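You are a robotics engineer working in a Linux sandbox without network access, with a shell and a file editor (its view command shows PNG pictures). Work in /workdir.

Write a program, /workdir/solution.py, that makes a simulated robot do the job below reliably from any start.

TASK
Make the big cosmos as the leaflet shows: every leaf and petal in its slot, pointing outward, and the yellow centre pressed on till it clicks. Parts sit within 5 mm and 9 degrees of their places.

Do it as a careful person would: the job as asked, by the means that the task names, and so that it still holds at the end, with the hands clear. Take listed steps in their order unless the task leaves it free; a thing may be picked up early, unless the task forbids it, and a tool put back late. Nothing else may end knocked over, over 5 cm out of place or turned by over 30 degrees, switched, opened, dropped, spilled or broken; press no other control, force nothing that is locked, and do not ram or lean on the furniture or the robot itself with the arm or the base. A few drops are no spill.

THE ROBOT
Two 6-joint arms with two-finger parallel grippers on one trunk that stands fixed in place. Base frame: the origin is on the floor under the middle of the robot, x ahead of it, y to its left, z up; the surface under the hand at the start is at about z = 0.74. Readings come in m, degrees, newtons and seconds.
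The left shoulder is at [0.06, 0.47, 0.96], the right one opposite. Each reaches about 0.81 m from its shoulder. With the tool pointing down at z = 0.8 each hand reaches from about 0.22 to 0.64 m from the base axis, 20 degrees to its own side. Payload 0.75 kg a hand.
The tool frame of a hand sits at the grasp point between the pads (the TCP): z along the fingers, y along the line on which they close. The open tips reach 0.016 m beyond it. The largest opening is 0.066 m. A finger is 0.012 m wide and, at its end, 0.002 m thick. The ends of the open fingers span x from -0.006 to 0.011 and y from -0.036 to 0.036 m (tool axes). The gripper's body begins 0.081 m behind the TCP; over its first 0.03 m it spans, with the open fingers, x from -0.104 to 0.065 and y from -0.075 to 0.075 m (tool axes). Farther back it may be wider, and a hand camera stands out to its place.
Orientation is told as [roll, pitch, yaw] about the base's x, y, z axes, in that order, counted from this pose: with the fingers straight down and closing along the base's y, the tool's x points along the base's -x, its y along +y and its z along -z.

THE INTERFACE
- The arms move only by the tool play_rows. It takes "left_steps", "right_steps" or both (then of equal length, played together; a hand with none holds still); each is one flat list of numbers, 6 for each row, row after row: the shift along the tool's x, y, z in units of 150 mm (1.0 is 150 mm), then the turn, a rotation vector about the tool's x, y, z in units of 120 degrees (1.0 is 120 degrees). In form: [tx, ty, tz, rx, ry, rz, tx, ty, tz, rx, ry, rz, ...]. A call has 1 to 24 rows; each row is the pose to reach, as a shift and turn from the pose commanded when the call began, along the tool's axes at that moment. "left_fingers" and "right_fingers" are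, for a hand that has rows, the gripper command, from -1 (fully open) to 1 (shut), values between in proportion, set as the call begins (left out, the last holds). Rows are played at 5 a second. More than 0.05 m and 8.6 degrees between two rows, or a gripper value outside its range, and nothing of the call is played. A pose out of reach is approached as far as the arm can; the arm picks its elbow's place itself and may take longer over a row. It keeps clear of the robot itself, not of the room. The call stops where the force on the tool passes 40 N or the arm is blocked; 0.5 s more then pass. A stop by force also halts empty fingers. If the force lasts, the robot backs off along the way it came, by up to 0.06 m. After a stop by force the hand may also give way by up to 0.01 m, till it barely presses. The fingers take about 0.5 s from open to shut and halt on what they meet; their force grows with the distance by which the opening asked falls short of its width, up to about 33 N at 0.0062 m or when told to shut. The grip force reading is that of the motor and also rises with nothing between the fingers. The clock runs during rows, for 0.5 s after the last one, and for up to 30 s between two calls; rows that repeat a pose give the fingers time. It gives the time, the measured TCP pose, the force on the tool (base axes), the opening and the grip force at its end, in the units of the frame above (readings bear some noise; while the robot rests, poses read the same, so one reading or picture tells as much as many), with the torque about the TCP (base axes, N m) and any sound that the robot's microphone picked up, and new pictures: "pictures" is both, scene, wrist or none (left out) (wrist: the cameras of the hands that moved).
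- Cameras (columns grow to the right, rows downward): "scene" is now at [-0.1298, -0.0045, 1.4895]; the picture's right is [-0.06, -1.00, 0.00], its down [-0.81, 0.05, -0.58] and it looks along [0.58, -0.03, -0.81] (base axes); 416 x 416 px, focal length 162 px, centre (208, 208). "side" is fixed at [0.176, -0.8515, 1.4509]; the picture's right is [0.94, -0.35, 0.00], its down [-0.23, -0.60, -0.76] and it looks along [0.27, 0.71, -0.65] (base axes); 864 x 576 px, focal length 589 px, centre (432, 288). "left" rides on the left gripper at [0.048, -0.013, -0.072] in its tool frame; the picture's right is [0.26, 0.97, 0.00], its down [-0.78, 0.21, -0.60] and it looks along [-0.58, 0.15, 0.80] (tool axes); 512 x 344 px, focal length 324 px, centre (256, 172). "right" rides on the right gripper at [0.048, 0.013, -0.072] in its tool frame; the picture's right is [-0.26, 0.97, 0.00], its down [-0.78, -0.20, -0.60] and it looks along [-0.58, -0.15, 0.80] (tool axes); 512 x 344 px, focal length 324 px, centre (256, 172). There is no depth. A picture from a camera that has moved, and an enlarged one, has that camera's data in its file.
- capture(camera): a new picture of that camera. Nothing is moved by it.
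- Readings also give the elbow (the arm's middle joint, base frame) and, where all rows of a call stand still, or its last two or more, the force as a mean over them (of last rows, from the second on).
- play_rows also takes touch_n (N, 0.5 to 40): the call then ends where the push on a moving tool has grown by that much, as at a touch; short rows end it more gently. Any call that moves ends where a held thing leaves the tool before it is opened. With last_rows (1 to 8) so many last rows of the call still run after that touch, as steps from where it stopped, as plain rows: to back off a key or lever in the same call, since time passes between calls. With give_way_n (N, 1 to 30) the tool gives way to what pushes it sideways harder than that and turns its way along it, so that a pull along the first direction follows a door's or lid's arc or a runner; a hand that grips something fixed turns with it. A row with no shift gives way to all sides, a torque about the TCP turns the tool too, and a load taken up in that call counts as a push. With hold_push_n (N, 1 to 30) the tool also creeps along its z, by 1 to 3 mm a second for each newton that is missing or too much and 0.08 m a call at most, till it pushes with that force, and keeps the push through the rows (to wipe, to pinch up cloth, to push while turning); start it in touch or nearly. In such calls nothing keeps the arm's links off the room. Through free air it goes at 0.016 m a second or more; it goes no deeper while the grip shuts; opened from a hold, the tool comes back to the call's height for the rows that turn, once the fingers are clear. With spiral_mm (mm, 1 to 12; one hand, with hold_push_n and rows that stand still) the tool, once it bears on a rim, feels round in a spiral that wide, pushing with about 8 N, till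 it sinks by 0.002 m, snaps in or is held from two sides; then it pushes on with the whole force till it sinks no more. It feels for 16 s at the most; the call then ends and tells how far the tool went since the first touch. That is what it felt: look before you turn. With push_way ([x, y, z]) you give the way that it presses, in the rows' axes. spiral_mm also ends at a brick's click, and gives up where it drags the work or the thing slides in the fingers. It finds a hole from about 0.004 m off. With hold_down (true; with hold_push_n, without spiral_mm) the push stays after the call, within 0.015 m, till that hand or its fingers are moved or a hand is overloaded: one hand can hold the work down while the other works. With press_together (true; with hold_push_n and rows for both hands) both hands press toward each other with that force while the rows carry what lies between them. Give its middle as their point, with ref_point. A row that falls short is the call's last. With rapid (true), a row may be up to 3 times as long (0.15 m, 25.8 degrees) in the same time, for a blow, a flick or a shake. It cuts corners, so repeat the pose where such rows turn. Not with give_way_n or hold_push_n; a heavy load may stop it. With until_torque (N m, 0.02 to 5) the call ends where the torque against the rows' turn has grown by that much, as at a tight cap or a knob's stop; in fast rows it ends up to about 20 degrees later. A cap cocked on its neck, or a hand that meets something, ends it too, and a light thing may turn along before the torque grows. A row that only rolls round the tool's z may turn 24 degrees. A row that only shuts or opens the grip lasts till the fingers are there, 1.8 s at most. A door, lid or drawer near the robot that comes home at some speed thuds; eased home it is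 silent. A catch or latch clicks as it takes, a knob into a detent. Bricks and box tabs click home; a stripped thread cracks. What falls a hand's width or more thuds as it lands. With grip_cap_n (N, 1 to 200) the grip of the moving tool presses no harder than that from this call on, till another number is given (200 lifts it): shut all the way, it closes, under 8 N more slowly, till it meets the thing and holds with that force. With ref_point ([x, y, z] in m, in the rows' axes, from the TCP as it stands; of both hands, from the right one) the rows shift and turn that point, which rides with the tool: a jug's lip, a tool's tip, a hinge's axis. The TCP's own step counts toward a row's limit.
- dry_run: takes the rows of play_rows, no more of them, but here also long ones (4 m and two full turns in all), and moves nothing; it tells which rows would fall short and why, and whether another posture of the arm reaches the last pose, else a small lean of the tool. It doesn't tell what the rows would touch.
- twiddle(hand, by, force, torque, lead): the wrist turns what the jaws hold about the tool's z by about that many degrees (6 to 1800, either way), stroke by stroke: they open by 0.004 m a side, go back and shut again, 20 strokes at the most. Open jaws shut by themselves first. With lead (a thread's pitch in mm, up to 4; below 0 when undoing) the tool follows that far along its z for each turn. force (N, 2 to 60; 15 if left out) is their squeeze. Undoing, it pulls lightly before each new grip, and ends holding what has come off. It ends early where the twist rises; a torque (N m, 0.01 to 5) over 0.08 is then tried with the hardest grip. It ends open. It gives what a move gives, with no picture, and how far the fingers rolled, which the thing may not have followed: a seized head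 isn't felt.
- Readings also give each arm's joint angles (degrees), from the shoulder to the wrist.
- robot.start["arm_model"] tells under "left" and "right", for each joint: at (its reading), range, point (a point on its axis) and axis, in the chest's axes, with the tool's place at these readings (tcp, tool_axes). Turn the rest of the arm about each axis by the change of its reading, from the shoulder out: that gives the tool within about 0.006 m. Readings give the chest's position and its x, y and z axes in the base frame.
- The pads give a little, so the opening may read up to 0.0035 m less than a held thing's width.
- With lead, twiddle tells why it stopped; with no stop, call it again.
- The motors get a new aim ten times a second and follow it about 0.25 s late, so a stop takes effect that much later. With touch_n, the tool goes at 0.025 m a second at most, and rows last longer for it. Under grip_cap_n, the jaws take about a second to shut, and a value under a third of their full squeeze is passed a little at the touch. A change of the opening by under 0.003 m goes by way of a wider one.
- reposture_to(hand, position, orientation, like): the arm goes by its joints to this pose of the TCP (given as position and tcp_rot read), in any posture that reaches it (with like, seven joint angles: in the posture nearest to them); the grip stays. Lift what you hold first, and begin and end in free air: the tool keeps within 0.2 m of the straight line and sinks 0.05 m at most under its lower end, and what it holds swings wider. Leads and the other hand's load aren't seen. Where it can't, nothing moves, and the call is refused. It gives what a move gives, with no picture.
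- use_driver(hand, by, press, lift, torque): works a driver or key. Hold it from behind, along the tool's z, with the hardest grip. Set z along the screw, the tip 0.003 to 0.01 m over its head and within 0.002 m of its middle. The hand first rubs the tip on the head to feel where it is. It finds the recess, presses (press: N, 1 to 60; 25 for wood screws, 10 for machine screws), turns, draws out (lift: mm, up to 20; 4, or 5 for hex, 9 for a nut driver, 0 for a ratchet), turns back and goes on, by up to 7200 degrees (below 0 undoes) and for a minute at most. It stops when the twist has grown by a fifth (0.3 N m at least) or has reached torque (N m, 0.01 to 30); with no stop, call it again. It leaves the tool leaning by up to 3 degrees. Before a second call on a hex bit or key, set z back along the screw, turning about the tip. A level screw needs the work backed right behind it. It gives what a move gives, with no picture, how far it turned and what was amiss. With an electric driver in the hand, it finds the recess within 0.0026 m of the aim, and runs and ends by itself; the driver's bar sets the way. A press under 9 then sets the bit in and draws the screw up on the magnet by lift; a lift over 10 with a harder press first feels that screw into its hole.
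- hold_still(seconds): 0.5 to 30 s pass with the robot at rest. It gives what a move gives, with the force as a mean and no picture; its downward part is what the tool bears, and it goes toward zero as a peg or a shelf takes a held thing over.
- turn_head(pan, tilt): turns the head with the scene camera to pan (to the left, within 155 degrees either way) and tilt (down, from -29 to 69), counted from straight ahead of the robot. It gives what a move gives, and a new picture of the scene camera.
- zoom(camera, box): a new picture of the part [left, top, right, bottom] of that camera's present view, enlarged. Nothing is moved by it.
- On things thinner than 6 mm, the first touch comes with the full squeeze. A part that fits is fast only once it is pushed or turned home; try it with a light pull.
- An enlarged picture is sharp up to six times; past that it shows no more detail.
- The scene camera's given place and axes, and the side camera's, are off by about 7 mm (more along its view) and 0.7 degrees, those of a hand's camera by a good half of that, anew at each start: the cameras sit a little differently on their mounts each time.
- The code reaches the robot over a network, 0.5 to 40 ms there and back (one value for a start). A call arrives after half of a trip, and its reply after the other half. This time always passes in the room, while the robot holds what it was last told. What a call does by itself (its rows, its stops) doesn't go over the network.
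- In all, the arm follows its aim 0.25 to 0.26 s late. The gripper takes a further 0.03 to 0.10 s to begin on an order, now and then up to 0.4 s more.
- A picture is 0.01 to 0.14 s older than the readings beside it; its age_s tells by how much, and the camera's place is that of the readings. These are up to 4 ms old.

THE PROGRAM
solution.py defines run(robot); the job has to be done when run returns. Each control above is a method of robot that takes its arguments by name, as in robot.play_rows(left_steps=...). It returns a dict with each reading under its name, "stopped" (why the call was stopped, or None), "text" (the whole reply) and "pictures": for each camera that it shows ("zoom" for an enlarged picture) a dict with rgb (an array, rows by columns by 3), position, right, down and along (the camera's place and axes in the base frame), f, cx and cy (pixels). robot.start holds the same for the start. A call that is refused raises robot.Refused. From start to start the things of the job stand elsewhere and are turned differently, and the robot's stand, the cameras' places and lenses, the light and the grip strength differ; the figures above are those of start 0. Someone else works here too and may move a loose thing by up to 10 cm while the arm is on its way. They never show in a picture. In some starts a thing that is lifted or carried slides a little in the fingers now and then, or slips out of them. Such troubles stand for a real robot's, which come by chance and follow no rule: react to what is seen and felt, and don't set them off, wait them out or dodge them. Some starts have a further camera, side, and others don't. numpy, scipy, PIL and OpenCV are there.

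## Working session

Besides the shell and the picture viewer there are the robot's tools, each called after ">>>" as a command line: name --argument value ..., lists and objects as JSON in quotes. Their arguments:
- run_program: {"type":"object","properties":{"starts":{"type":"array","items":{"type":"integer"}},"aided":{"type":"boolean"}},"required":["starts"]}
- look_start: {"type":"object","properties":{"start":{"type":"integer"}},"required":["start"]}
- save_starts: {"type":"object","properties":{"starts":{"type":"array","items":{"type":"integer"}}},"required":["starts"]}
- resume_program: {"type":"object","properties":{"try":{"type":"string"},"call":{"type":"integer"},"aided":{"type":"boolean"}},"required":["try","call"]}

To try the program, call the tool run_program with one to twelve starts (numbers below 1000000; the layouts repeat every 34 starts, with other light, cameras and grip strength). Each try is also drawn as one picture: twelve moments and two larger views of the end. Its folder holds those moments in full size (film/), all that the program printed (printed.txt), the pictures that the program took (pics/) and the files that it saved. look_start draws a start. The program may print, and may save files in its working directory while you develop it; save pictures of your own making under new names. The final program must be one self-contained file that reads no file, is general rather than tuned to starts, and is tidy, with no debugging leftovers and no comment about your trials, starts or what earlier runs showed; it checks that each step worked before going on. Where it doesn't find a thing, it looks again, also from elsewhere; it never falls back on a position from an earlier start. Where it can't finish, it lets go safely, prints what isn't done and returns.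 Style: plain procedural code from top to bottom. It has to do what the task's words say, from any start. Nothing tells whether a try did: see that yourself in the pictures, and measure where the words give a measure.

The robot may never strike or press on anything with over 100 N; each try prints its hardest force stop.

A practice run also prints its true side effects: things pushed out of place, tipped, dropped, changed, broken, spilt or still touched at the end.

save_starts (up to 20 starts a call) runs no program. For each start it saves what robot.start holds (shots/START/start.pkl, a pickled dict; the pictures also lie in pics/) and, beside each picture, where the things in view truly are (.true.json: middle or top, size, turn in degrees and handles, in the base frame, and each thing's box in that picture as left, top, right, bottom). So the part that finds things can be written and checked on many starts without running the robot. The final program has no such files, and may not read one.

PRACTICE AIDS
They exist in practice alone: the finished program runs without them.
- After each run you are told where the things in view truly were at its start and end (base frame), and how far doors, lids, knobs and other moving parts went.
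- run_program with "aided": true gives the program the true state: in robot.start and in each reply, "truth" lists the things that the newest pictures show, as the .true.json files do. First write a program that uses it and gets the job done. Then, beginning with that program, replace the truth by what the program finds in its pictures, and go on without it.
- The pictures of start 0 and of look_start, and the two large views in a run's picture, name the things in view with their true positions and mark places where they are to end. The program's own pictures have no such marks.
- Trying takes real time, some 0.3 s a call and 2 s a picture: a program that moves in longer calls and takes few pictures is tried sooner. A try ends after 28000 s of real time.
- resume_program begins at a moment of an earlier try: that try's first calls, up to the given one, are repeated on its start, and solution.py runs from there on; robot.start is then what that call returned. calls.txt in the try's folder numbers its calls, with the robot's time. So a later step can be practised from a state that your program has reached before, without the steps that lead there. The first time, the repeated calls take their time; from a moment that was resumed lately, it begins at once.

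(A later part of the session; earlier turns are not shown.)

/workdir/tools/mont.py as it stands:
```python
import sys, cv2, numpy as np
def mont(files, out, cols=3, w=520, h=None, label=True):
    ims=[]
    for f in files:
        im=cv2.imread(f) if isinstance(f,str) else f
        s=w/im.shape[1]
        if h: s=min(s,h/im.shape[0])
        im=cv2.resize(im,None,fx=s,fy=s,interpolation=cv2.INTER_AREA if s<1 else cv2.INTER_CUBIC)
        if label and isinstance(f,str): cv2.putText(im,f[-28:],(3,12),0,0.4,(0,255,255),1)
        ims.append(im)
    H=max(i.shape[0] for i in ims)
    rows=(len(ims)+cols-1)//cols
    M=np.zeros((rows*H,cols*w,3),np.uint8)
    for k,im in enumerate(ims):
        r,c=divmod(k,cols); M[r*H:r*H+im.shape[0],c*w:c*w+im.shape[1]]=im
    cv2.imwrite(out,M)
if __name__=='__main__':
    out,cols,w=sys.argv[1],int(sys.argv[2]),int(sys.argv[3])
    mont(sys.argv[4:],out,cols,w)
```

View /workdir/tmp/a.png

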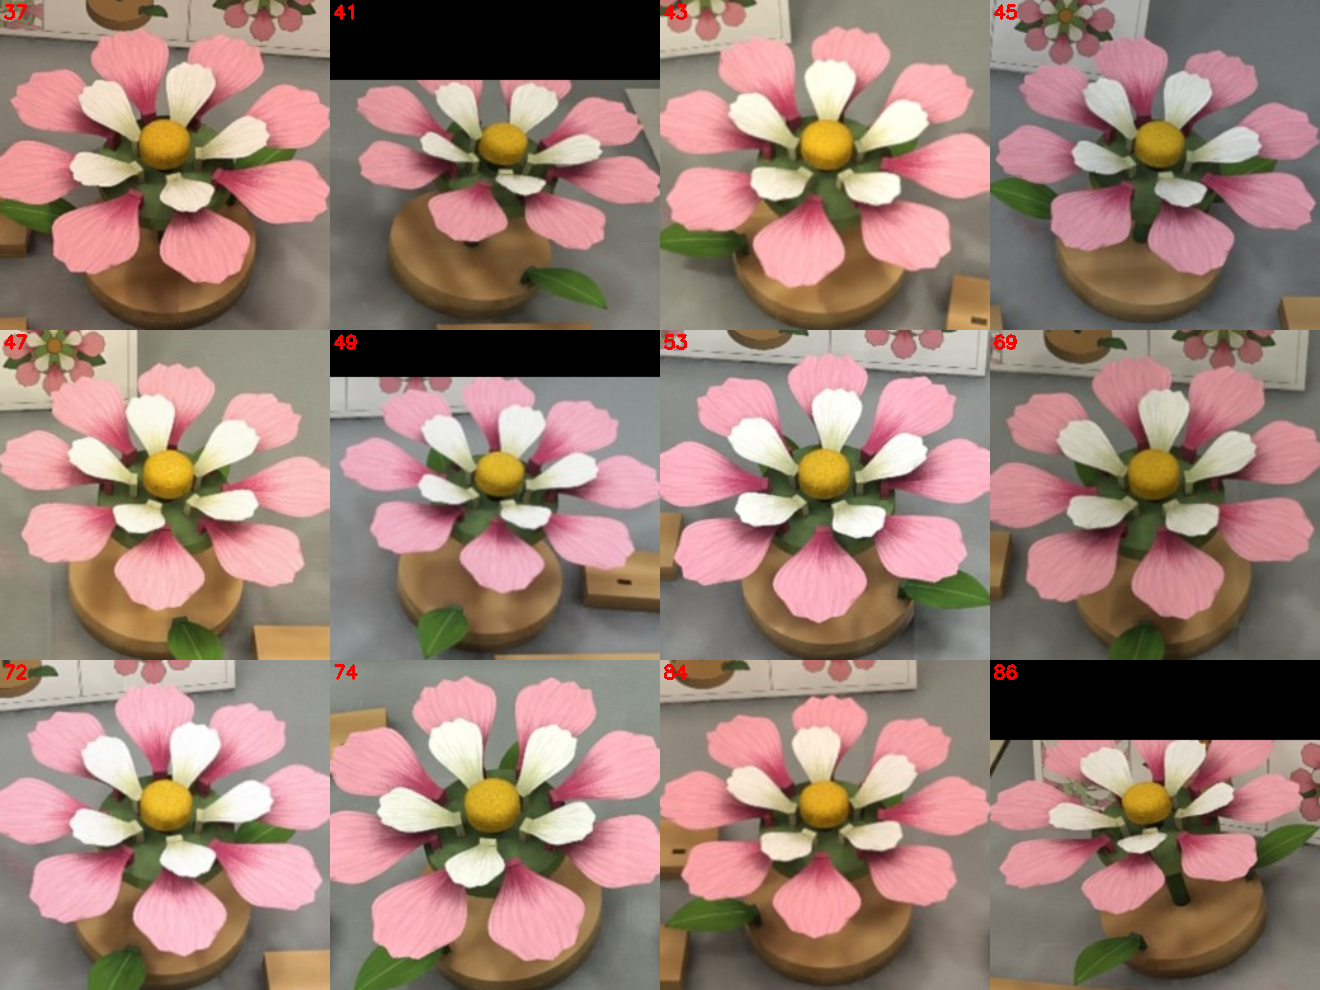

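```bash
cd /workdir; cat tools/ex.py; python tools/ex.py 031_start69 0 100 700 | cut -c1-620
```

```text
import sys,re,glob
# ex.py RUN a b [width]: steps whose snapshot numbers lie in a..b, without the noise
t=open(sorted(glob.glob(f'/workdir/runs/{sys.argv[1]}*/dev.txt'))[0]).read(); a,b=int(sys.argv[2]),int(sys.argv[3]); w=int(sys.argv[4]) if len(sys.argv)>4 else 900
t=re.sub(r"\n\s*\[\[ \['stops so far[^\]]*\] aim.*?\]\] ",' ',t)
t=re.sub(r"\n\s*\[\[ \['(\w+) hand out of reach.*?\((row \d+: )?(.{0,40}).*?\]\] ",r' <OOR \3>',t)
t=re.sub(r"\n\s*\[\[ (\[.*?\]) aim (\[.*?\]) lag (\[.*?\]).*?\]\] ",r' <\1 lag\3>',t).replace("'stops so far","'st")
t=re.sub(r' +',' ',t).replace('[ ','[').replace('. ',' ').replace('.]',']').replace(' ]',']').replace('-0 ','0 ').replace('-0]','0]')
last=0
for s in re.split(r'\n(?=\[\d+s/)',t):
    n=[int(x) for x in re.findall(r'#(\d+)',s)]
    if n: last=n[-1]
    if (n and n[-1]>=a and n[0]<=b) or (not n and a<=last<=b): print('\n'.join(l[:w] for l in s.split('\n')))

[77s/8] SURVEY #0 stand [431 66] 81 le1.01 le0.80 la0.97 la0.97 la0.97 la0.95 la0.94 la0.94 la0.87 la0.86 sm1.02 sm0.99 sm0.97 sm0.95 sm0.94 ce0.77 @7
[96s/8] TAKE right leaf [513 -358] up[-59 -1 80] grip59 12f[33 0 37] askew0 cost0.16 w0.358 stand #1 0.9 [14.8 -2.8 2.2 0] tw[1.2 -0.2 1.8] see #2 [1.02] [-1 -10 -6 -2 0 -1] fol #3 0.94 [2 7 4 0 0 0] fol #4 0.92 [0 0 0 0 0 0] fol #5 0.94 [0 0 0 0 0 0] at [-0.2 -0.4 -0.2] shut38.7 held #6 0.85 12f[34.1 3.2 35.5] d [-2.3 4 -1.4 -0.1] @25
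[135s/53] INSERT leaf 1 w0.552 held #7 0.64 d [-0.5 10.9 -3.8 -0.6] stand #8 0.88 [-4.7 -2.2 -2.5 0] tw[1 0.2 1.8] 
[142s/60] SET DOWN risk0.0 held #9 0.86 d [0.8 -5.3 3.7 0] [325 -225 762] 90 @37
[177s/78] TAKE left leaf [325 -225] up[-55 0 82] grip59 12f[33 0 37] askew0 cost0.17 w0.561 stand #10 0.96 [12.4 -7.4 0.5 0] tw[2.7 -0.3 1.2] see #11 [0.72] [24 21 -15 19 -22 34] @42
[199s/97] TAKE left leaf [364 -205] up[-33 -43 83] grip60 20f[33 0 37] askew10 cost0.37 w0.569 see #12 [0.8] [1 16 -9 1 -1 0] fol #13 0.86 [6 3 -2 0 0 1] fol #14 0.74 [0 0 0 0 0 0] 
 !! something is in the left hand's way [0.8] {'stand': 0.96, 'part': 0.74, 'track': 2.53} #15at [1 4.1 -7.6] 
[258s/124] SURVEY #16 stand [431 66] 81 le0.84 le0.79 la0.97 la0.96 la0.96 la0.95 la0.94 la0.93 la0.93 la0.78 sm1.02 sm0.99 sm0.96 sm0.91 sm0.87 ce0.77 @60
[262s/124] TAKE left leaf [348 -168] up[-25 -27 92] grip60 20f[33 0 37] askew0 cost0.44 w0.557 see #17 [0.63] [3 -10 12 70 -113 10] @63
[277s/143] TAKE right leaf [564 65] up[-60 0 79] grip59 12f[33 0 37] askew12 cost0.80 w0.571 see #18 [0.93] [3 1 -4 -3 1 -2] fol #19 0.93 [-4 1 2 0 0 0] fol #20 0.94 [0 0 0 0 0 0] at [0.3 0.8 0.2] shut2.2 held #21 0.13 20f[32.1 -1 36.5] d [7.5 -1.4 1.8 7.9] 
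 !! the leaf part is not in the hand as it should be [0.93] {'stand': 1.0, 'part': 0.04, 'track': 2.72} #22
[338s/182] SURVEY #23 stand [431 66] 81 le1.10 la0.97 la0.96 la0.96 la0.95 la0.95 la0.94 la0.93 la0.85 sm1.02 sm0.99 sm0.95 sm0.94 sm0.94 ce0.77 @85
[338s/182] SET DOWN risk0.0 held #24 0.3 d [-8.7 -2.2 -0.8 -9.3] [375 -300 742] -60
[384s/215] SURVEY #25 stand [431 66] 81 le1.10 le0.89 la0.97 la0.96 la0.95 la0.95 la0.95 la0.94 la0.93 la0.80 sm0.99 sm0.99 sm0.96 sm0.94 sm0.91 ce0.78 @100
[390s/215] TAKE right leaf [335 -317] up[-43 -67 59] grip8 -34[-1.5 0 20] askew0 cost1.47 w0.470 see #26 [0.93] [5 -13 -6 0 1 0] fol #27 0.94 [5 3 2 -1 -1 0] fol #28 0.86 [0 0 0 0 0 0] at [0.6 -1.3 -0.6] shut11.3 held #29 0.77 -32[-4.4 -1.2 18.2] d [-2.9 1.4 -0.6 -2.6] @114
[416s/241] SET DOWN risk0.0 held #30 0.77 d [0.3 0.2 -0.3 0.7] [375 -325 742] -60 @122
[440s/256] TAKE right leaf [375 -325] up[-55 0 82] grip59 12f[33 0 37] askew0 cost0.26 w0.420 see #31 [0.86] [-10 3 -1 1 2 0] fol #32 0.85 [-1 2 3 0 -1 0] fol #33 0.91 [0 0 0 0 0 0] at [0.6 -0.7 -0.7] shut38.9 held #34 0.7 10f[37.1 0.2 43.1] d [-5.4 -3.5 6 -1.9] @135
[464s/278] INSERT leaf 1 w0.570 held #35 0.64 d [0.1 0.2 0.2 0] stand #36 0.91 [0.1 0.6 0.1 -0.1] tw[1.2 0.2 1.9] held #37 0.9 d [3 7.6 -6.7 1.5] stand #39 0.77 [-0.2 1.5 0 -0.2] held #40 0.9 d [0.4 0.1 -0.3 0.3] stand #41 0.62 [-0.9 1.5 -1.4 -0.1] 
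 PUSH from [2.6 -0.7 11.1] sunk [3.7 2.7 -0.8] 6x held #42 0.89 d [-4.5 0.5 -2.4 -5.3] => False [-0.1 1.5 2.4] held #43 0.89 d [-0.2 -0.1 0 -0.1] stand #45 0.93 [0.4 1.2 -1.6 -0.2] held #46 0.86 d [0 0.1 0 0] stand #47 0.77 [0.1 -0.3 -0.4 -0.1] 
 PUSH from [0.3 2.7 12.7] sunk [6.4 3.5 -0.7] 3x held #48 0.89 d [-5.2 0.6 -3.5 -6.4] => False [1.7 1.9 3.2] held #49 0.89 d [-5.6 0.7 -4.7 -7.1] stand #51 0.85 [0.4 0.9 -0.3 -0.2] held #52 0.89 d [-0.4 2.1 0.5 -0.2] stand #53 0.86 [0.5 -0.9 -0.5 0] 
[517s/306] SET DOWN risk0.0 
 !! the right arm was stopped: stopped in row 6 (right hand): the held thing left the tool; the commanded pose is now the measured one [0.86] {'stand': 0.86, 'part': 0.89, 'track': 2.14} #54
[543s/318] SURVEY #55 stand [431 66] 81 le1.10 le0.82 la0.97 la0.96 la0.96 la0.95 la0.94 la0.94 la0.93 la0.76 sm1.02 sm0.98 sm0.96 sm0.92 sm0.92 ce0.78 @180
[548s/318] TAKE right leaf [410 -18] up[34 -2 -94] grip32 119[-2.6 0 10.8] askew12 cost5.48 w0.545 see #56 [1.03] [-3 -5 -3 -3 0 -1] fol #57 0.58 [-4 6 1 -2 1 1] fol #58 0.79 [0 0 0 1 0 0] fol #59 0.7 [0 0 0 0 0 0] 
 !! something is in the right hand's way [1.03] {'stand': 0.99, 'part': 0.7, 'track': 2.73} #60at [-6.5 1.7 -6.5] 
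[616s/362] SURVEY #61 stand [433 71] 83 le1.10 le0.78 la0.98 la0.96 la0.96 la0.96 la0.95 la0.94 la0.93 la0.86 sm1.01 sm0.99 sm0.96 sm0.94 sm0.89 ce0.78 @202
[617s/362] SLIDE to [498 97] 41 stand #62 0.96 [4 3.2 5 1.5] tw[2.8 -0.1 1.2] stand #63 0.94 [-1.6 2.2 -5.9 0.1] tw[2.7 -0.3 1.2] at [-0.3 -1.1 0.2] shut15.5 
[661s/396] SURVEY #64 stand [497 99] 41 le1.10 le0.79 la0.98 la0.96 la0.95 la0.95 la0.94 la0.93 la0.92 la0.81 sm1.02 sm0.99 sm0.96 sm0.94 sm0.92 ce0.76 @221
[664s/396] TAKE right leaf [352 -162] up[6 -49 -86] grip22 -151[1.1 0 16.6] askew0 cost2.53 w0.480 see #65 [0.86] [8 -10 -19 -63 106 -16] @223
[677s/412] TAKE right leaf [354 -171] up[-32 -43 84] grip59 12f[33 0 37] askew10 cost1.06 w0.429 see #66 [0.82] [6 -10 -3 0 0 0] fol #67 0.93 [3 6 5 0 -1 0] fol #68 0.92 [0 0 0 0 0 0] fol #69 0.92 [0 0 0 0 0 0] 
 !! something is in the right hand's way [0.82] {'stand': 0.99, 'part': 0.92, 'track': 2.62} #70at [1.6 -3.2 -4.7] 
[721s/434] SURVEY #71 stand [497 99] 41 le0.79 le0.77 la0.97 la0.96 la0.96 la0.94 la0.94 la0.93 la0.93 la0.83 sm1.01 sm0.98 sm0.96 sm0.94 sm0.88 ce0.76 @243
[727s/434] TAKE right leaf [351 -171] up[-33 -28 89] grip60 20f[33 0 37] askew10 cost1.82 w0.465 see #72 [0.94] [2 -9 -2 4 -8 -1] fol #73 0.9 [2 6 6 0 -2 0] fol #74 0.89 [0 0 0 0 0 0] fol #75 0.88 [0 0 -1 0 0 0] 
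 !! something is in the right hand's way [0.94] {'stand': 0.99, 'part': 0.88, 'track': 2.62} #76at [3.5 -5.5 -3.6] 
[768s/467] SURVEY #77 stand [497 99] 41 le0.79 le0.63 la0.96 la0.96 la0.96 la0.96 la0.95 la0.94 la0.93 la0.83 sm1.02 sm0.99 sm0.95 sm0.94 sm0.93 ce0.78 @263
[770s/467] TAKE right leaf [403 -25] up[35 -1 -93] grip24 -169[0.4 0 16.2] askew0 cost3.55 w0.557 see #78 [1.03] [-8 -2 -2 -2 -1 0] fol #79 0.67 [0 3 1 3 -1 -1] fol #80 0.79 [0 1 0 -1 0 0] at [-1 0.4 0.1] shut11.6 held #81 0.84 -168[0.3 -2.4 19.6] d [2.1 3.2 -2.3 -1.4] @276
[795s/497] SET DOWN risk1.7 held #82 0.76 d [-0.3 0.1 0.3 0.4] [425 -200 762] -90
[828s/521] SURVEY #83 stand [497 99] 41 le0.69 la0.98 la0.96 la0.96 la0.95 la0.95 la0.93 la0.92 la0.83 sm1.01 sm0.98 sm0.96 sm0.94 sm0.91 ce0.78 @290
[831s/521] TAKE right leaf [354 -172] up[-36 -42 82] grip4 -14[-2.4 0 20] askew0 cost2.65 w0.333 see #84 [0.97] [0 0 -2 1 0 1] fol #85 0.84 [-2 3 -2 1 -1 0] fol #86 0.74 [0 1 0 0 0 0] 
 !! something is in the right hand's way [0.97] {'stand': 0.99, 'part': 0.74, 'track': 2.62} #87at [-1.9 -4.1 -7.7] 
[873s/555] SURVEY #88 stand [497 99] 41 le0.56 la0.98 la0.96 la0.96 la0.95 la0.94 la0.94 la0.92 la0.85 sm1.02 sm0.99 sm0.96 sm0.95 sm0.94 ce0.96 @309
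[873s/555] SEARCH leaf 
[899s/555] SURVEY #89 stand [497 99] 41 le0.54 la0.98 la0.96 la0.96 la0.96 la0.95 la0.93 la0.93 la0.83 sm1.02 sm0.99 sm0.96 sm0.94 sm0.90 ce0.77
 glance [304 -142 773] #90 [0.79]
 glance [425 -200 740] #91 [0.88, 0.82]
[937s/592] SURVEY #92 stand [497 99] 41 le1.10 le0.64 la0.98 la0.96 la0.96 la0.95 la0.95 la0.94 la0.92 la0.78 sm1.02 sm0.99 sm0.98 sm0.96 sm0.95 ce0.78 @324
[940s/592] TAKE right leaf [433 -197] up[-36 -61 69] grip60 20f[33 0 37] askew12 cost0.21 w0.465 see #93 [0.87] [-1 2 -4 5 5 2] fol #94 0.89 [0 1 2 2 -1 1] fol #95 0.91 [0 0 0 0 0 0] at [-0.2 0.4 0.8] shut2.2 held #96 0.23 13f[33.8 0.4 35.5] d [0 -0.1 -1 0.7] 
 !! the leaf part is not in the hand as it should be [0.87] {'stand': 0.99, 'part': 0.25, 'track': 2.62} #97
[993s/630] SURVEY #98 stand [497 99] 41 le0.61 la0.98 la0.96 la0.96 la0.95 la0.94 la0.94 la0.93 la0.84 sm1.02 sm0.99 sm0.96 sm0.94 sm0.91 ce0.78 @346
[993s/630] SET DOWN risk0.0 held #99 0.33 d [38.7 2.9 -2.3 51.5] [425 -200 762] -90
[1043s/663] SURVEY #100 stand [497 99] 41 le0.68 le0.67 la0.98 la0.96 la0.96 la0.95 la0.94 la0.93 la0.93 la0.76 sm1.01 sm0.99 sm0.96 sm0.94 sm0.92 ce0.78 @361
[1043s/663] SEARCH leaf 
```

```bash
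cd /workdir; cat tools/sl.py | head -20; python tools/sl.py 031_start69 4,6,7,9,11,14,15,17,20,21,24,34,37,42,52,54 4 400
```

```text
import sys,pickle,cv2,numpy as np,glob
sys.path.insert(0,'/workdir/tools')
from mont import mont
# usage: sl.py run selection(tags, numbers or a:b) cols width [x]
L=pickle.load(open(sorted(glob.glob(f'/workdir/runs/{sys.argv[1]}*/log.pkl'))[0],'rb')); sel=sys.argv[2].split(','); ims=[]
for i,e in enumerate(L):
    if any((':' in s and int(s.split(':')[0])<=i<int(s.split(':')[1])) or s==e['tag'] or s==str(i) for s in sel):
        im=cv2.imdecode(e['jpg'],1); k=int(sys.argv[4])/im.shape[1]; im=cv2.resize(im,None,fx=k,fy=k,interpolation=cv2.INTER_CUBIC)
        if len(sys.argv)<6:
            for P,c in zip(e['px'],[(255,0,0),(0,255,255),(0,0,255),(0,255,0),(255,255,0)]*9):
                for u in np.clip(np.nan_to_num(P.astype('f4'))*k,-9999,9999): cv2.circle(im,(int(u[0]),int(u[1])),1,c,-1)
        cv2.putText(im,f"{i} {e['tag']}",(4,18),0,.6,(0,255,255),2); ims.append(im)
mont(ims,'/workdir/tmp/a.png',int(sys.argv[3]),int(sys.argv[4]))
```

View /workdir/tmp/a.png

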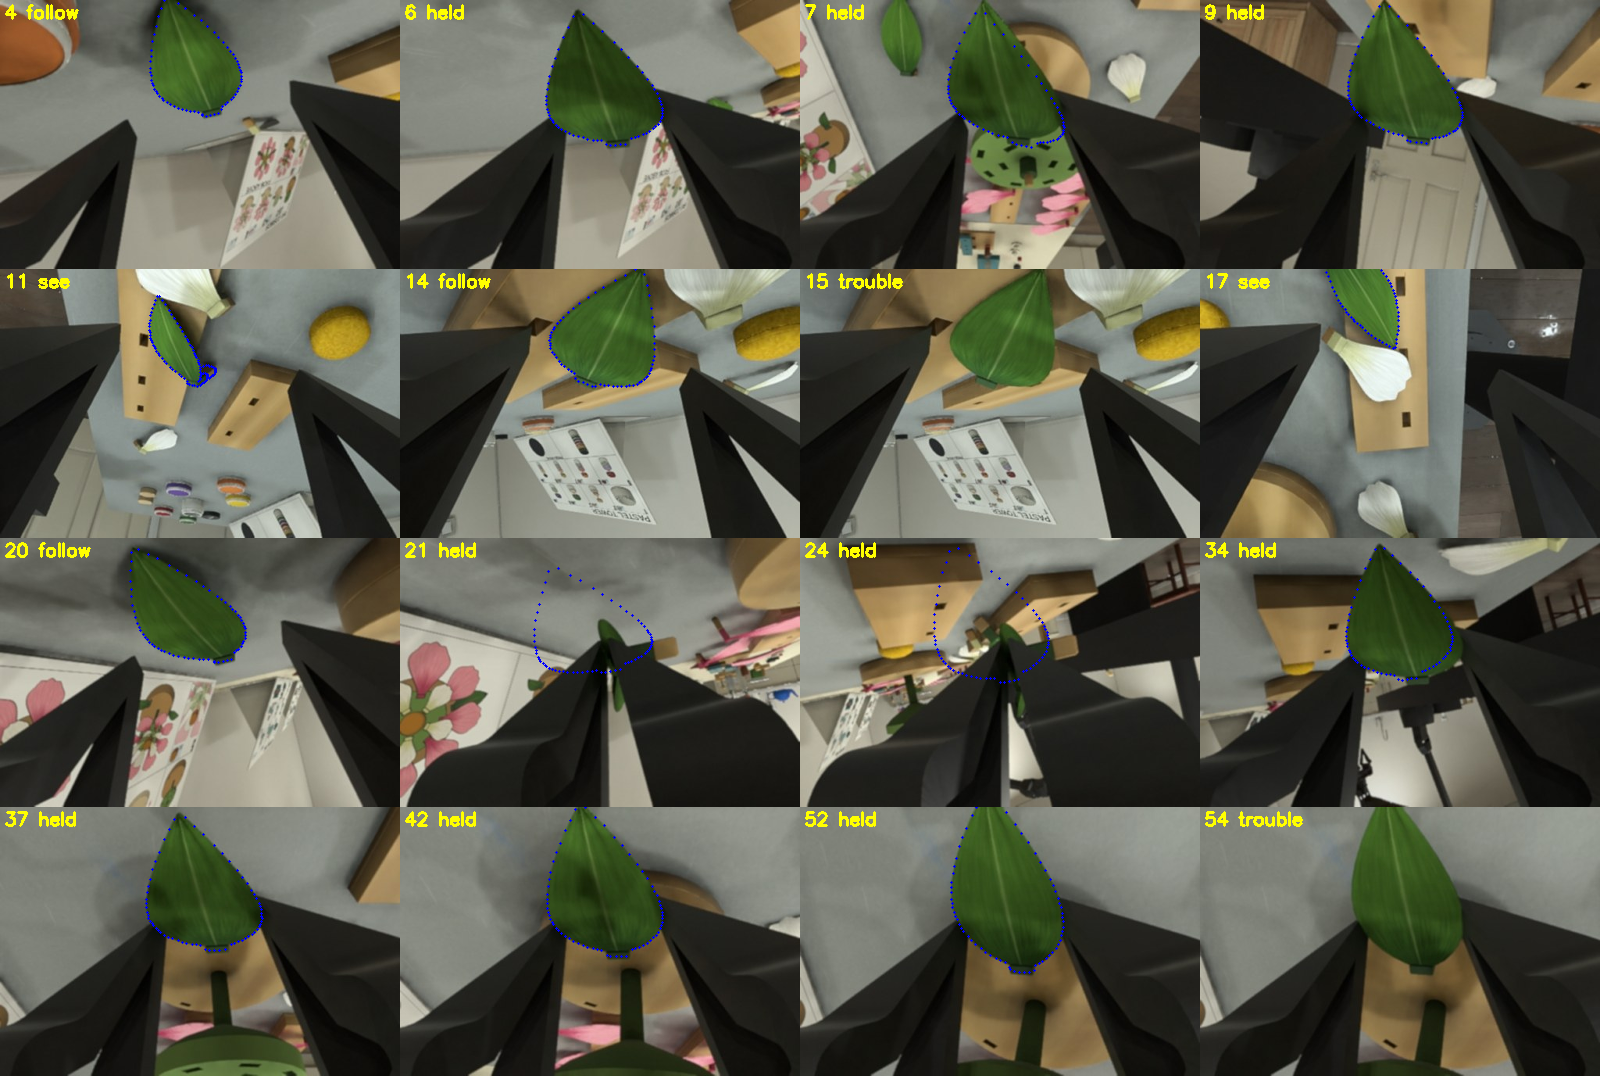

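```bash
cd /workdir; python tools/ex.py 031_start69 143 335 520 | grep -v "^ PUSH" | sed -e 's/ la[01]\.[0-9]*//g; s/ sm[01]\.[0-9]*//g' | cut -c1-420
```

```text
[1195s/786] INSERT leaf 0 w0.553 held #115 0.7 d [0.5 0.2 -0.2 0.3] stand #116 0.96 [-2.5 9.9 -0.1 0] tw[1.1 -0.1 1.9] held #117 0.88 d [3 7.6 -6.4 1.5] stand #119 0.83 [-0.2 1.3 -0.1 0.4] held #120 0.9 d [0.4 0 -0.3 0.2] stand #121 0.79 [0.3 0.6 -0.6 0.2] 
[1273s/832] SET DOWN risk0.0 
 !! the right arm was stopped: stopped in row 6 (right hand): the held thing left the tool; the commanded pose is now the measured one [0.92] {'stand': 0.81, 'part': 0.86, 'track': 1.8} #144
[1298s/844] SURVEY #145 stand [464 84] -99 le0.93 le0.62 ce0.77 @493
[1313s/844] TAKE left leaf [382 46] up[-43 67 59] grip10 -48[-0.2 0 19.5] askew0 cost1.33 w0.526 see #146 [0.98] [-1 -10 4 -1 0 0] fol #147 0.9 [1 6 -4 1 0 0] fol #148 0.92 [0 0 0 0 0 0] fol #149 0.94 [0 0 0 0 0 0] at [0.5 -0.7 -0.5] shut10.6 held #150 0.94 -48[-1.5 -0.1 19.7] d [0 -0.4 0.6 -0.2] @508
[1350s/882] SET DOWN risk0.0 held #151 0.97 d [0 0.2 0.2 0] [425 350 762] 90 @517
[1372s/900] SLIDE to [486 92] -141 stand #152 0.97 [-2.8 -8 6.2 0.1] tw[2.9 -0.3 1.1] stand #153 0.93 [0.2 0.6 -0.5 0] tw[2.7 -0.3 1.1] at [0 0.2 -0.2] shut15.5 
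[1422s/925] SURVEY #154 stand [487 94] -142 le0.97 le0.64 ce0.78 @536
[1431s/925] TAKE left leaf [429 358] up[-55 -1 82] grip58 5f[33 0 37] askew0 cost0.07 w0.375 see #155 [0.98] [0 -5 4 0 2 0] fol #156 0.53 [6 -2 4 0 -1 0] fol #157 0.44 [1 0 0 0 0 0] fol #158 0.92 [0 0 0 0 0 0] at [0.1 -0.5 -0.9] shut39.0 held #159 0.9 5f[33.4 -0.4 37.8] d [-0.3 -0.3 0 0.3] @551
[1460s/960] INSERT leaf 0 w0.525 held #160 0.9 d [0.1 0.1 -1.1 -2.2] stand #161 0.99 [-6.6 -4.6 1.8 0.1] tw[2.7 -0.4 1.2] held #162 0.9 d [0 0.1 0 0] stand #164 0.96 [0.2 -0.7 1.1 0] held #165 0.9 d [0 0 0 0] stand #166 0.94 [0.2 0.2 -0.9 0.2] 
[1495s/984] SEARCH leaf 
[1520s/991] SURVEY #172 stand [487 94] -141 le0.65 ce0.77
 glance [413 -266 778] #173 [0.9]
[1545s/1007] SURVEY #174 stand [487 94] -141 le1.10 ce0.77 @591
[1557s/1007] TAKE right leaf [385 -218] up[-39 -67 61] grip6 -24[-2 0 20] askew0 cost1.12 w0.549 see #175 [0.8] [0 1 -1 3 1 1] fol #176 0.84 [2 0 0 -1 0 0] fol #177 0.8 [0 0 0 0 0 0] at [0.4 0.3 0.8] 
 !! the right arm was stopped: stopped in row 2 (right hand): the held thing left the tool; the commanded pose is now the measured one [0.8] {'stand': 0.98, 'part': 0.8, 'track': 2.63} #178
[1607s/1043] SURVEY #179 stand [487 94] -141 le0.86 ce0.77 @608
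[1612s/1043] TAKE right leaf [465 -325] up[50 85 13] grip57 69f[32.9 3.4 43.7] askew0 cost4.58 w0.408 see #180 [0.88] [-8 8 11 -2 -100 46] @610
[1624s/1058] TAKE right leaf [413 -291] up[3 0 -99] grip19 -115f[2.5 0 17.4] askew0 cost2.26 w0.523 see #181 [0.7] [6 -24 -70 1 -164 38] @613
[1649s/1069] TAKE right leaf [399 -315] up[39 -21 89] grip58 5f[33 0 37] askew0 cost1.38 w0.447 see #182 [0.8] [24 7 0 41 -12 -7] @617
[1665s/1084] TAKE right leaf [413 -281] up[-30 -2 95] grip4 -14[-2.4 0 20] askew0 cost1.79 w0.395 see #183 [0.7] [9 -23 -21 -32 4 7] @620
[1686s/1098] TAKE right leaf [405 -306] up[25 -8 96] grip58 5f[33 0 37] askew0 cost2.47 w0.411 see #184 [0.77] [21 2 -3 33 -15 -3] @623
[1701s/1112] TAKE right leaf [419 -281] up[-30 18 93] grip7 -24f[-2 0 20] askew0 cost2.56 w0.383 see #185 [0.78] [15 -7 -27 -2 2 0] fol #186 0.52 [4 1 3 0 -6 -4] <[] lag[0.2 2.4 1 -0.4 -1.9 1.8]>fol #187 0.15 [6 -1 2 -1 0 -2] <[] lag[-0.6 2.7 0.2 -0.1 -1.1 1.5]>
 !! the right arm was stopped: stopped in row 2 (right hand): the force on the tool passed its limit at 55 N (the readings are from after the stop); the commanded pose is now the measured one [0.78] {'stand': 0.98, 'part': 0.15, 'track': 2.62} #188at [-5.7 -10.6 -25.9] 
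[1756s/1133] SURVEY #189 stand [487 94] -141 le0.46 ce0.78 @638
[1756s/1133] SEARCH leaf 
[1774s/1133] SURVEY #190 stand [487 94] -141 le0.45 ce0.78
 glance [427 -326 771] #191 [0.9]
 glance [432 -335 764] #192 [0.93]
[1810s/1163] SURVEY #193 stand [487 94] -141 le1.10 ce0.78 @651
[1817s/1163] SLIDE to [452 81] 67 stand #194 0.97 [2.5 -0.5 3.8 -0.2] tw[2.9 -0.3 1.2] stand #195 0.9 [-1.9 2.5 -7.9 0.2] tw[2.6 -0.6 1] at [0.3 0.1 2.4] shut15.5 <[] lag[-0.4 -4.1 1.6 -0.1 -0.9 1.5]>
[1871s/1209] SURVEY #196 stand [455 87] 86 le1.10 ce0.78 @674
[1879s/1209] SLIDE to [416 -4] 64 stand #197 1.0 [-4.5 -3.2 0.4 0.1] tw[2.8 -0.8 1.1] stand #198 0.97 [-1 -0.6 0.7 -0.1] tw[3.2 -0.6 1] at [-0.6 0.1 -0.7] shut15.6 
[1924s/1258] SURVEY #199 stand [414 -4] 63 le1.10 ce0.76 @695
[1927s/1258] TAKE right leaf [471 -290] up[-40 61 67] grip9 -34f[-1.5 0 20] askew20 cost2.26 w0.410 see #200 [0.9] [-5 3 7 -41 -131 -32] @697
[1940s/1276] TAKE right leaf [446 -296] up[2 0 -99] grip20 -133[1.8 0 17] askew0 cost2.23 w0.545 see #201 [0.84] [1 8 -24 49 166 19] @699
[1949s/1282] TAKE right leaf [451 -289] up[-23 9 96] grip58 5f[33 0 37] askew0 cost0.51 w0.349 see #202 [0.85] [-7 -1 18 -49 -166 -19] @702
[1960s/1292] TAKE right leaf [446 -297] up[1 0 -99] grip21 -133f[1.8 0 17] askew0 cost2.93 w0.540 see #203 [0.68] [-5 -5 -6 0 4 1] fol #204 0.67 [4 0 10 0 -4 -1] fol #205 0.8 [-1 -1 0 0 0 1] fol #206 0.82 [1 1 1 0 0 0] at [-0.3 0.5 -0.8] shut10.8 held #207 0.68 -133f[2.1 1.6 16.4] d [-0.3 2 0.2 0.5] @719
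[1983s/1321] SET DOWN risk1.2 held #208 0.72 d [0.2 0.2 -0.2 0.1] [350 -250 742] -60
[2020s/1349] SURVEY #209 stand [414 -4] 63 le0.93 ce0.77 @734
[2022s/1349] TAKE right leaf [364 -258] up[-44 67 59] grip4 -14[-2.4 0 20] askew10 cost1.60 w0.257 see #210 [0.9] [-8 2 5 0 0 0] fol #211 0.87 [-2 3 1 1 0 0] fol #212 0.86 [0 0 0 0 0 0] at [0.6 0.5 -0.3] shut13.3 held #213 0.84 -15[-7.5 -2.9 23.2] d [-3.5 3.3 3.6 1.4] @746
[2041s/1377] SET DOWN risk0.0 held #214 0.61 d [-1.5 -0.9 2.5 -1] [300 -125 762] -90 @755
[2058s/1393] TAKE right leaf [300 -125] up[-55 0 82] grip58 5f[33 0 37] askew0 cost0.13 w0.291 see #215 [0.95] [-3 1 5 0 1 0] fol #216 0.91 [-3 9 3 0 -1 0] fol #217 0.92 [0 0 0 0 0 0] fol #218 0.92 [0 0 0 0 0 0] at [0.8 0.6 -0.1] shut39.2 held #219 0.88 5f[34.3 2.9 35.9] d [-0.9 3.3 -1.4 0.4] @772
[2081s/1422] INSERT leaf 1 w0.483 held #220 0.84 d [-0.2 0.1 0.1 -0.2] stand #221 0.89 [-8.3 5 1.6 0] tw[1.1 0.2 1.9] held #222 0.88 d [0 -0.1 0.1 0] stand #224 0.71 [0.3 2.2 0.6 -0.1] held #225 0.86 d [0.1 0.1 -0.1 0] stand #226 0.81 [0 1.2 -2.3 0] 
[2107s/1440] SET DOWN risk0.0 
 !! the right arm was stopped: stopped in row 6 (right hand): the held thing left the tool; the commanded pose is now the measured one [0.95] {'stand': 0.84, 'part': 0.54, 'track': 1.96} #234
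[2126s/1452] SURVEY #235 stand [418 0] 65 le0.79 ce0.76 @804
[2130s/1452] TAKE right leaf [454 -161] up[-32 70 63] grip49 -111f[32.9 3.4 43.7] askew0 cost3.27 w0.511 see #236 [0.97] [3 4 -4 2 -3 4] fol #237 0.71 [-2 0 2 2 -2 0] fol #238 0.7 [-1 -1 2 0 -1 0] 
 !! something is in the right hand's way [0.97] {'stand': 1.0, 'part': 0.7, 'track': 2.67} #239at [-4 -4.2 -10.2] 
[2166s/1485] SURVEY #240 stand [418 0] 65 le0.81 ce0.77 @821
[2171s/1485] SLIDE to [423 62] 10 stand #241 0.99 [-4 -5.2 4.9 0.1] tw[2.8 -0.4 1.1] stand #242 0.97 [-0.8 -0.2 -0.7 0] tw[2.9 -0.6 1.1] at [-0.3 0.6 2.1] shut15.7 
[2209s/1528] SURVEY #243 stand [423 64] 10 le0.73 ce0.78 @842
[2212s/1528] TAKE right leaf [454 -161] up[-33 69 63] grip49 -111f[32.9 3.4 43.7] askew0 cost4.14 w0.511 see #244 [0.97] [2 3 -2 2 -3 4] fol #245 0.6 [-2 -3 5 2 -3 0] fol #246 0.54 [0 2 -2 -2 -2 -2] <[] lag[3.3 1.1 1.2 0 -1.5 -1.2]>
 !! the right arm was stopped: stopped in row 2 (right hand): the force on the tool passed its limit at 47 N (the readings are from after the stop); the commanded pose is now the measured one [0.97] {'stand': 1.0, 'part': 0.54, 'track': 2.72} #247at [-13.2 9.5 -13.1] 
[2252s/1562] SURVEY #248 stand [423 64] 10 le0.69 ce0.76 @858
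[2255s/1562] TAKE right leaf [453 -150] up[-35 61 70] grip58 5f[33 0 37] askew10 cost1.50 w0.416 see #249 [0.98] [1 -7 -2 -9 -7 0] fol #250 0.9 [1 14 7 1 -2 0] fol #251 0.11 [0 0 0 1 0 0] fol #252 0.9 [0 0 0 0 0 0] <[] lag[-3.1 1.8 1.2 0.6 -0.3 -2.6]> <[] lag[-3.3 2.1 0.9 0.7 -0.1 -2.7]>
 !! the right arm was stopped: stopped in row 2 (right hand): the force on the tool passed its limit at 40 N (the readings are from after the stop); the commanded pose is now the measured one [0.98] {'stand': 1.0, 'part': 0.9, 'track': 2.72} #253at [5.3 -18.7 -10.3] 
[2293s/1600] SURVEY #254 stand [423 64] 10 le0.65 ce0.76 @877
[2293s/1600] SEARCH leaf 
[2309s/1600] SURVEY #255 stand [423 64] 10 le0.65 ce0.76
 glance [394 -156 764] #256 [0.94]
[2331s/1627] SURVEY #257 stand [423 64] 10 le1.10 ce0.78 @888
[2334s/1627] TAKE right leaf [455 -155] up[-36 74 56] grip49 -111f[32.9 3.4 43.7] askew0 cost4.90 w0.518 see #258 [0.96] [-1 0 1 -1 1 0] fol #259 0.71 [0 -1 1 1 -1 1] fol #260 0.69 [-1 2 0 4 0 -1] 
 !! the right arm was stopped: stopped in row 1 (right hand): the force on the tool passed its limit at 44 N (the readings are from after the stop); the commanded pose is now the measured one [0.96] {'stand': 1.0, 'part': 0.69, 'track': 2.73} #261at [-9.5 4.3 -13.4] 
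[2374s/1662] SURVEY #262 stand [423 64] 10 le0.62 ce0.75 @905
[2374s/1662] SEARCH leaf 
[2391s/1662] SURVEY #263 stand [423 64] 10 le0.61 ce0.76
 glance [389 -147 768] #264 [0.98]
[2419s/1696] SURVEY #265 stand [423 64] 10 le1.10 ce0.76 @918
[2421s/1696] TAKE right leaf [447 -152] up[-43 59 67] grip8 -34[-1.5 0 20] askew30 cost3.82 w0.509 see #266 [1.01] [-2 -5 1 1 -1 0] fol #267 0.82 [0 0 2 0 0 0] fol #268 0.81 [0 0 1 0 0 0] 
 !! something is in the right hand's way [1.01] {'stand': 1.0, 'part': 0.81, 'track': 2.72} #269at [-1.8 -1.6 -5.1] 
[2470s/1739] SURVEY #270 stand [423 64] 10 le0.56 ce0.75 @937
[2470s/1739] SEARCH leaf 
[2487s/1739] SURVEY #271 stand [423 64] 10 le0.54 ce0.75
 glance [388 -147 771] #272 [0.96]
 glance [391 -151 759] #273 [0.99]
[2519s/1776] SURVEY #274 stand [423 64] 10 le1.10 ce0.77 @951
[2522s/1776] TAKE right leaf [452 -155] up[-46 55 68] grip9 -34f[-1.5 0 20] askew0 cost2.94 w0.566 see #275 [0.97] [3 4 -1 -1 -1 0] fol #276 0.62 [5 0 -2 -3 9 -8] fol #277 0.62 [7 -3 -4 1 -1 1] <[] lag[-3.2 2.6 1.5 0.2 -1.1 1.3]> <[] lag[-3.4 3 1.3 0.1 -1 1.1]>
 !! the right arm was stopped: stopped in row 2 (right hand): the force on the tool passed its limit at 48 N (the readings are from after the stop); the commanded pose is now the measured one [0.97] {'stand': 1.0, 'part': 0.62, 'track': 2.73} #278at [6.8 -22.7 -21.7] 
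[2559s/1812] SURVEY #279 stand [423 65] 10 le0.50 ce0.78 @968
[2559s/1812] SEARCH leaf 
[2573s/1812] SURVEY #280 stand [423 65] 10 le0.51 ce0.80
 glance [391 -153 766] #281 [0.98, 0.31]
 glance [380 -162 760] #282 [1.0]
 glance [382 -167 760] #283 [1.0]
 glance [452 -66 740] #284 [0.99]
 glance [423 -25 750] #285 []
 glance [380 -100 740] #286 [1.0]
 glance [560 -100 740] #287 []
 glance [513 65 750] #288 [0.48]
 glance [333 65 750] #289 [0.24]
 glance [380 100 740] #290 []
 glance [560 100 740] #291 [0.49]
 glance [423 155 750] #292 []
 glance [380 -300 740] #293 []
 glance [560 -300 740] #294 []
 glance [380 300 740] #295 []
 glance [560 300 740] #296 []
 glance [380 -500 740] #297 []
 glance [560 -500 740] #298 []
 glance [380 500 740] #299 []
 glance [560 500 740] #300 []
[2692s/1982] SURVEY #301 stand [423 65] 10 le1.10 ce0.79 @1031
[2694s/1982] TAKE right leaf [438 -156] up[-53 5 84] grip58 5f[33 0 37] askew0 cost2.25 w0.352 see #302 [0.99] [-1 0 2 -3 -1 -1] fol #303 0.93 [6 12 7 2 0 0] fol #304 0.9 [0 0 0 0 0 0] fol #305 0.92 [0 0 0 0 0 0] at [0.4 -2.7 -2.1] shut2.5 held #306 0.2 5f[31.8 -0.5 39] d [-0.3 0.1 0.1 0] 
 !! the leaf part is not in the hand as it should be [0.99] {'stand': 1.0, 'part': 0.13, 'track': 2.7} #307
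[2737s/2025] SURVEY #308 stand [423 65] 10 ce0.76 @1055
[2737s/2025] SET DOWN risk0.0 
 !! the right arm was stopped: stopped in row 21 (right hand): the held thing left the tool; the commanded pose is now the measured one [0.76] {'stand': 1.0, 'part': 0.25, 'track': 2.7} #309
[2764s/2047] SURVEY #310 stand [423 65] 10 le0.91 ce0.76 @1063
[2766s/2047] TAKE right leaf [393 -444] up[-36 -62 69] grip58 5f[33 0 37] askew10 cost0.86 w0.286 see #311 [0.92] [-15 -19 -3 -7 -4 -3] fol #312 0.67 [8 0 6 0 -1 0] fol #313 0.92 [0 0 0 0 0 0] fol #314 0.92 [0 0 0 0 0 0] <[] lag[-1.5 1.9 -0.2 0.1 -1.5 3.6]>
 !! the right arm was stopped: stopped in row 1 (right hand): the force on the tool passed its limit at 44 N (the readings are from after the stop); the commanded pose is now the measured one [0.92] {'stand': 1.0, 'part': 0.92, 'track': 2.71} #315at [-3 -9.1 -8.5] 
[2801s/2090] SURVEY #316 stand [423 65] 10 le0.85 ce0.78 @1083
[2806s/2090] SLIDE to [491 28] 39 stand #317 0.98 [-5.2 -2.7 -0.8 0.1] tw[3.1 -0.7 1.2] stand #318 0.91 [1.5 -3 6.4 0.1] tw[3 0 0.9] at [-1.2 0.2 -0.8] shut15.1 
[2840s/2131] SURVEY #319 stand [489 27] 40 le0.84 ce0.75 @1104
[2842s/2131] TAKE right leaf [394 -444] up[-36 -62 68] grip58 5f[33 0 37] askew10 cost1.58 w0.286 see #320 [0.98] [-13 -10 -2 -6 -4 -3] fol #321 0.93 [8 1 6 0 -1 0] fol #322 0.93 [0 0 0 0 0 0] fol #323 0.92 [0 0 0 0 0 0] <[] lag[-1.8 1.7 -0.2 -0.2 -1.3 3.4]>
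 !! the right arm was stopped: stopped in row 1 (right hand): the force on the tool passed its limit at 45 N (the readings are from after the stop); the commanded pose is now the measured one [0.98] {'stand': 0.98, 'part': 0.92, 'track': 2.6} #324at [-3.2 -9.8 -8.1] 
[2876s/2171] SURVEY #325 stand [489 27] 40 le0.82 ce0.77 @1124
[2878s/2171] TAKE right leaf [394 -447] up[-42 -60 67] grip12 -62[1.2 0 19] askew0 cost2.19 w0.239 see #326 [0.96] [-9 -8 -3 -3 -5 1] fol #327 0.44 [-4 13 3 1 -2 0] fol #328 0.3 [0 0 0 0 0 0] fol #329 0.92 [0 0 0 0 0 0] at [-0.3 0.4 -0.2] shut10.9 held #330 0.68 -67[-1 -1.6 15.7] d [-3 1.6 -0.8 4.9] @1139
[2899s/2198] SET DOWN risk0.0 held #331 0.64 d [-0.4 0 0.7 -0.3] [350 -150 742] -60 @1148
[2920s/2219] TAKE right leaf [350 -150] up[-55 0 82] grip58 5f[33 0 37] askew0 cost0.15 w0.416 see #332 [0.96] [-4 2 2 1 1 7] fol #333 0.83 [-3 4 3 -1 0 0] fol #334 0.85 [0 0 0 0 0 0] at [-1.2 -0.4 -0.6] shut39.2 held #335 0.88 5f[33.7 2.5 36.6] d [-0.8 3.1 -1.1 0.3] @1163
```

```bash
cd /workdir; python tools/sl.py 031_start69 56,59,69,86,177,178,186,187,237,245,246,252,260,277,314,323 4 400
```

```text
(no output)
```

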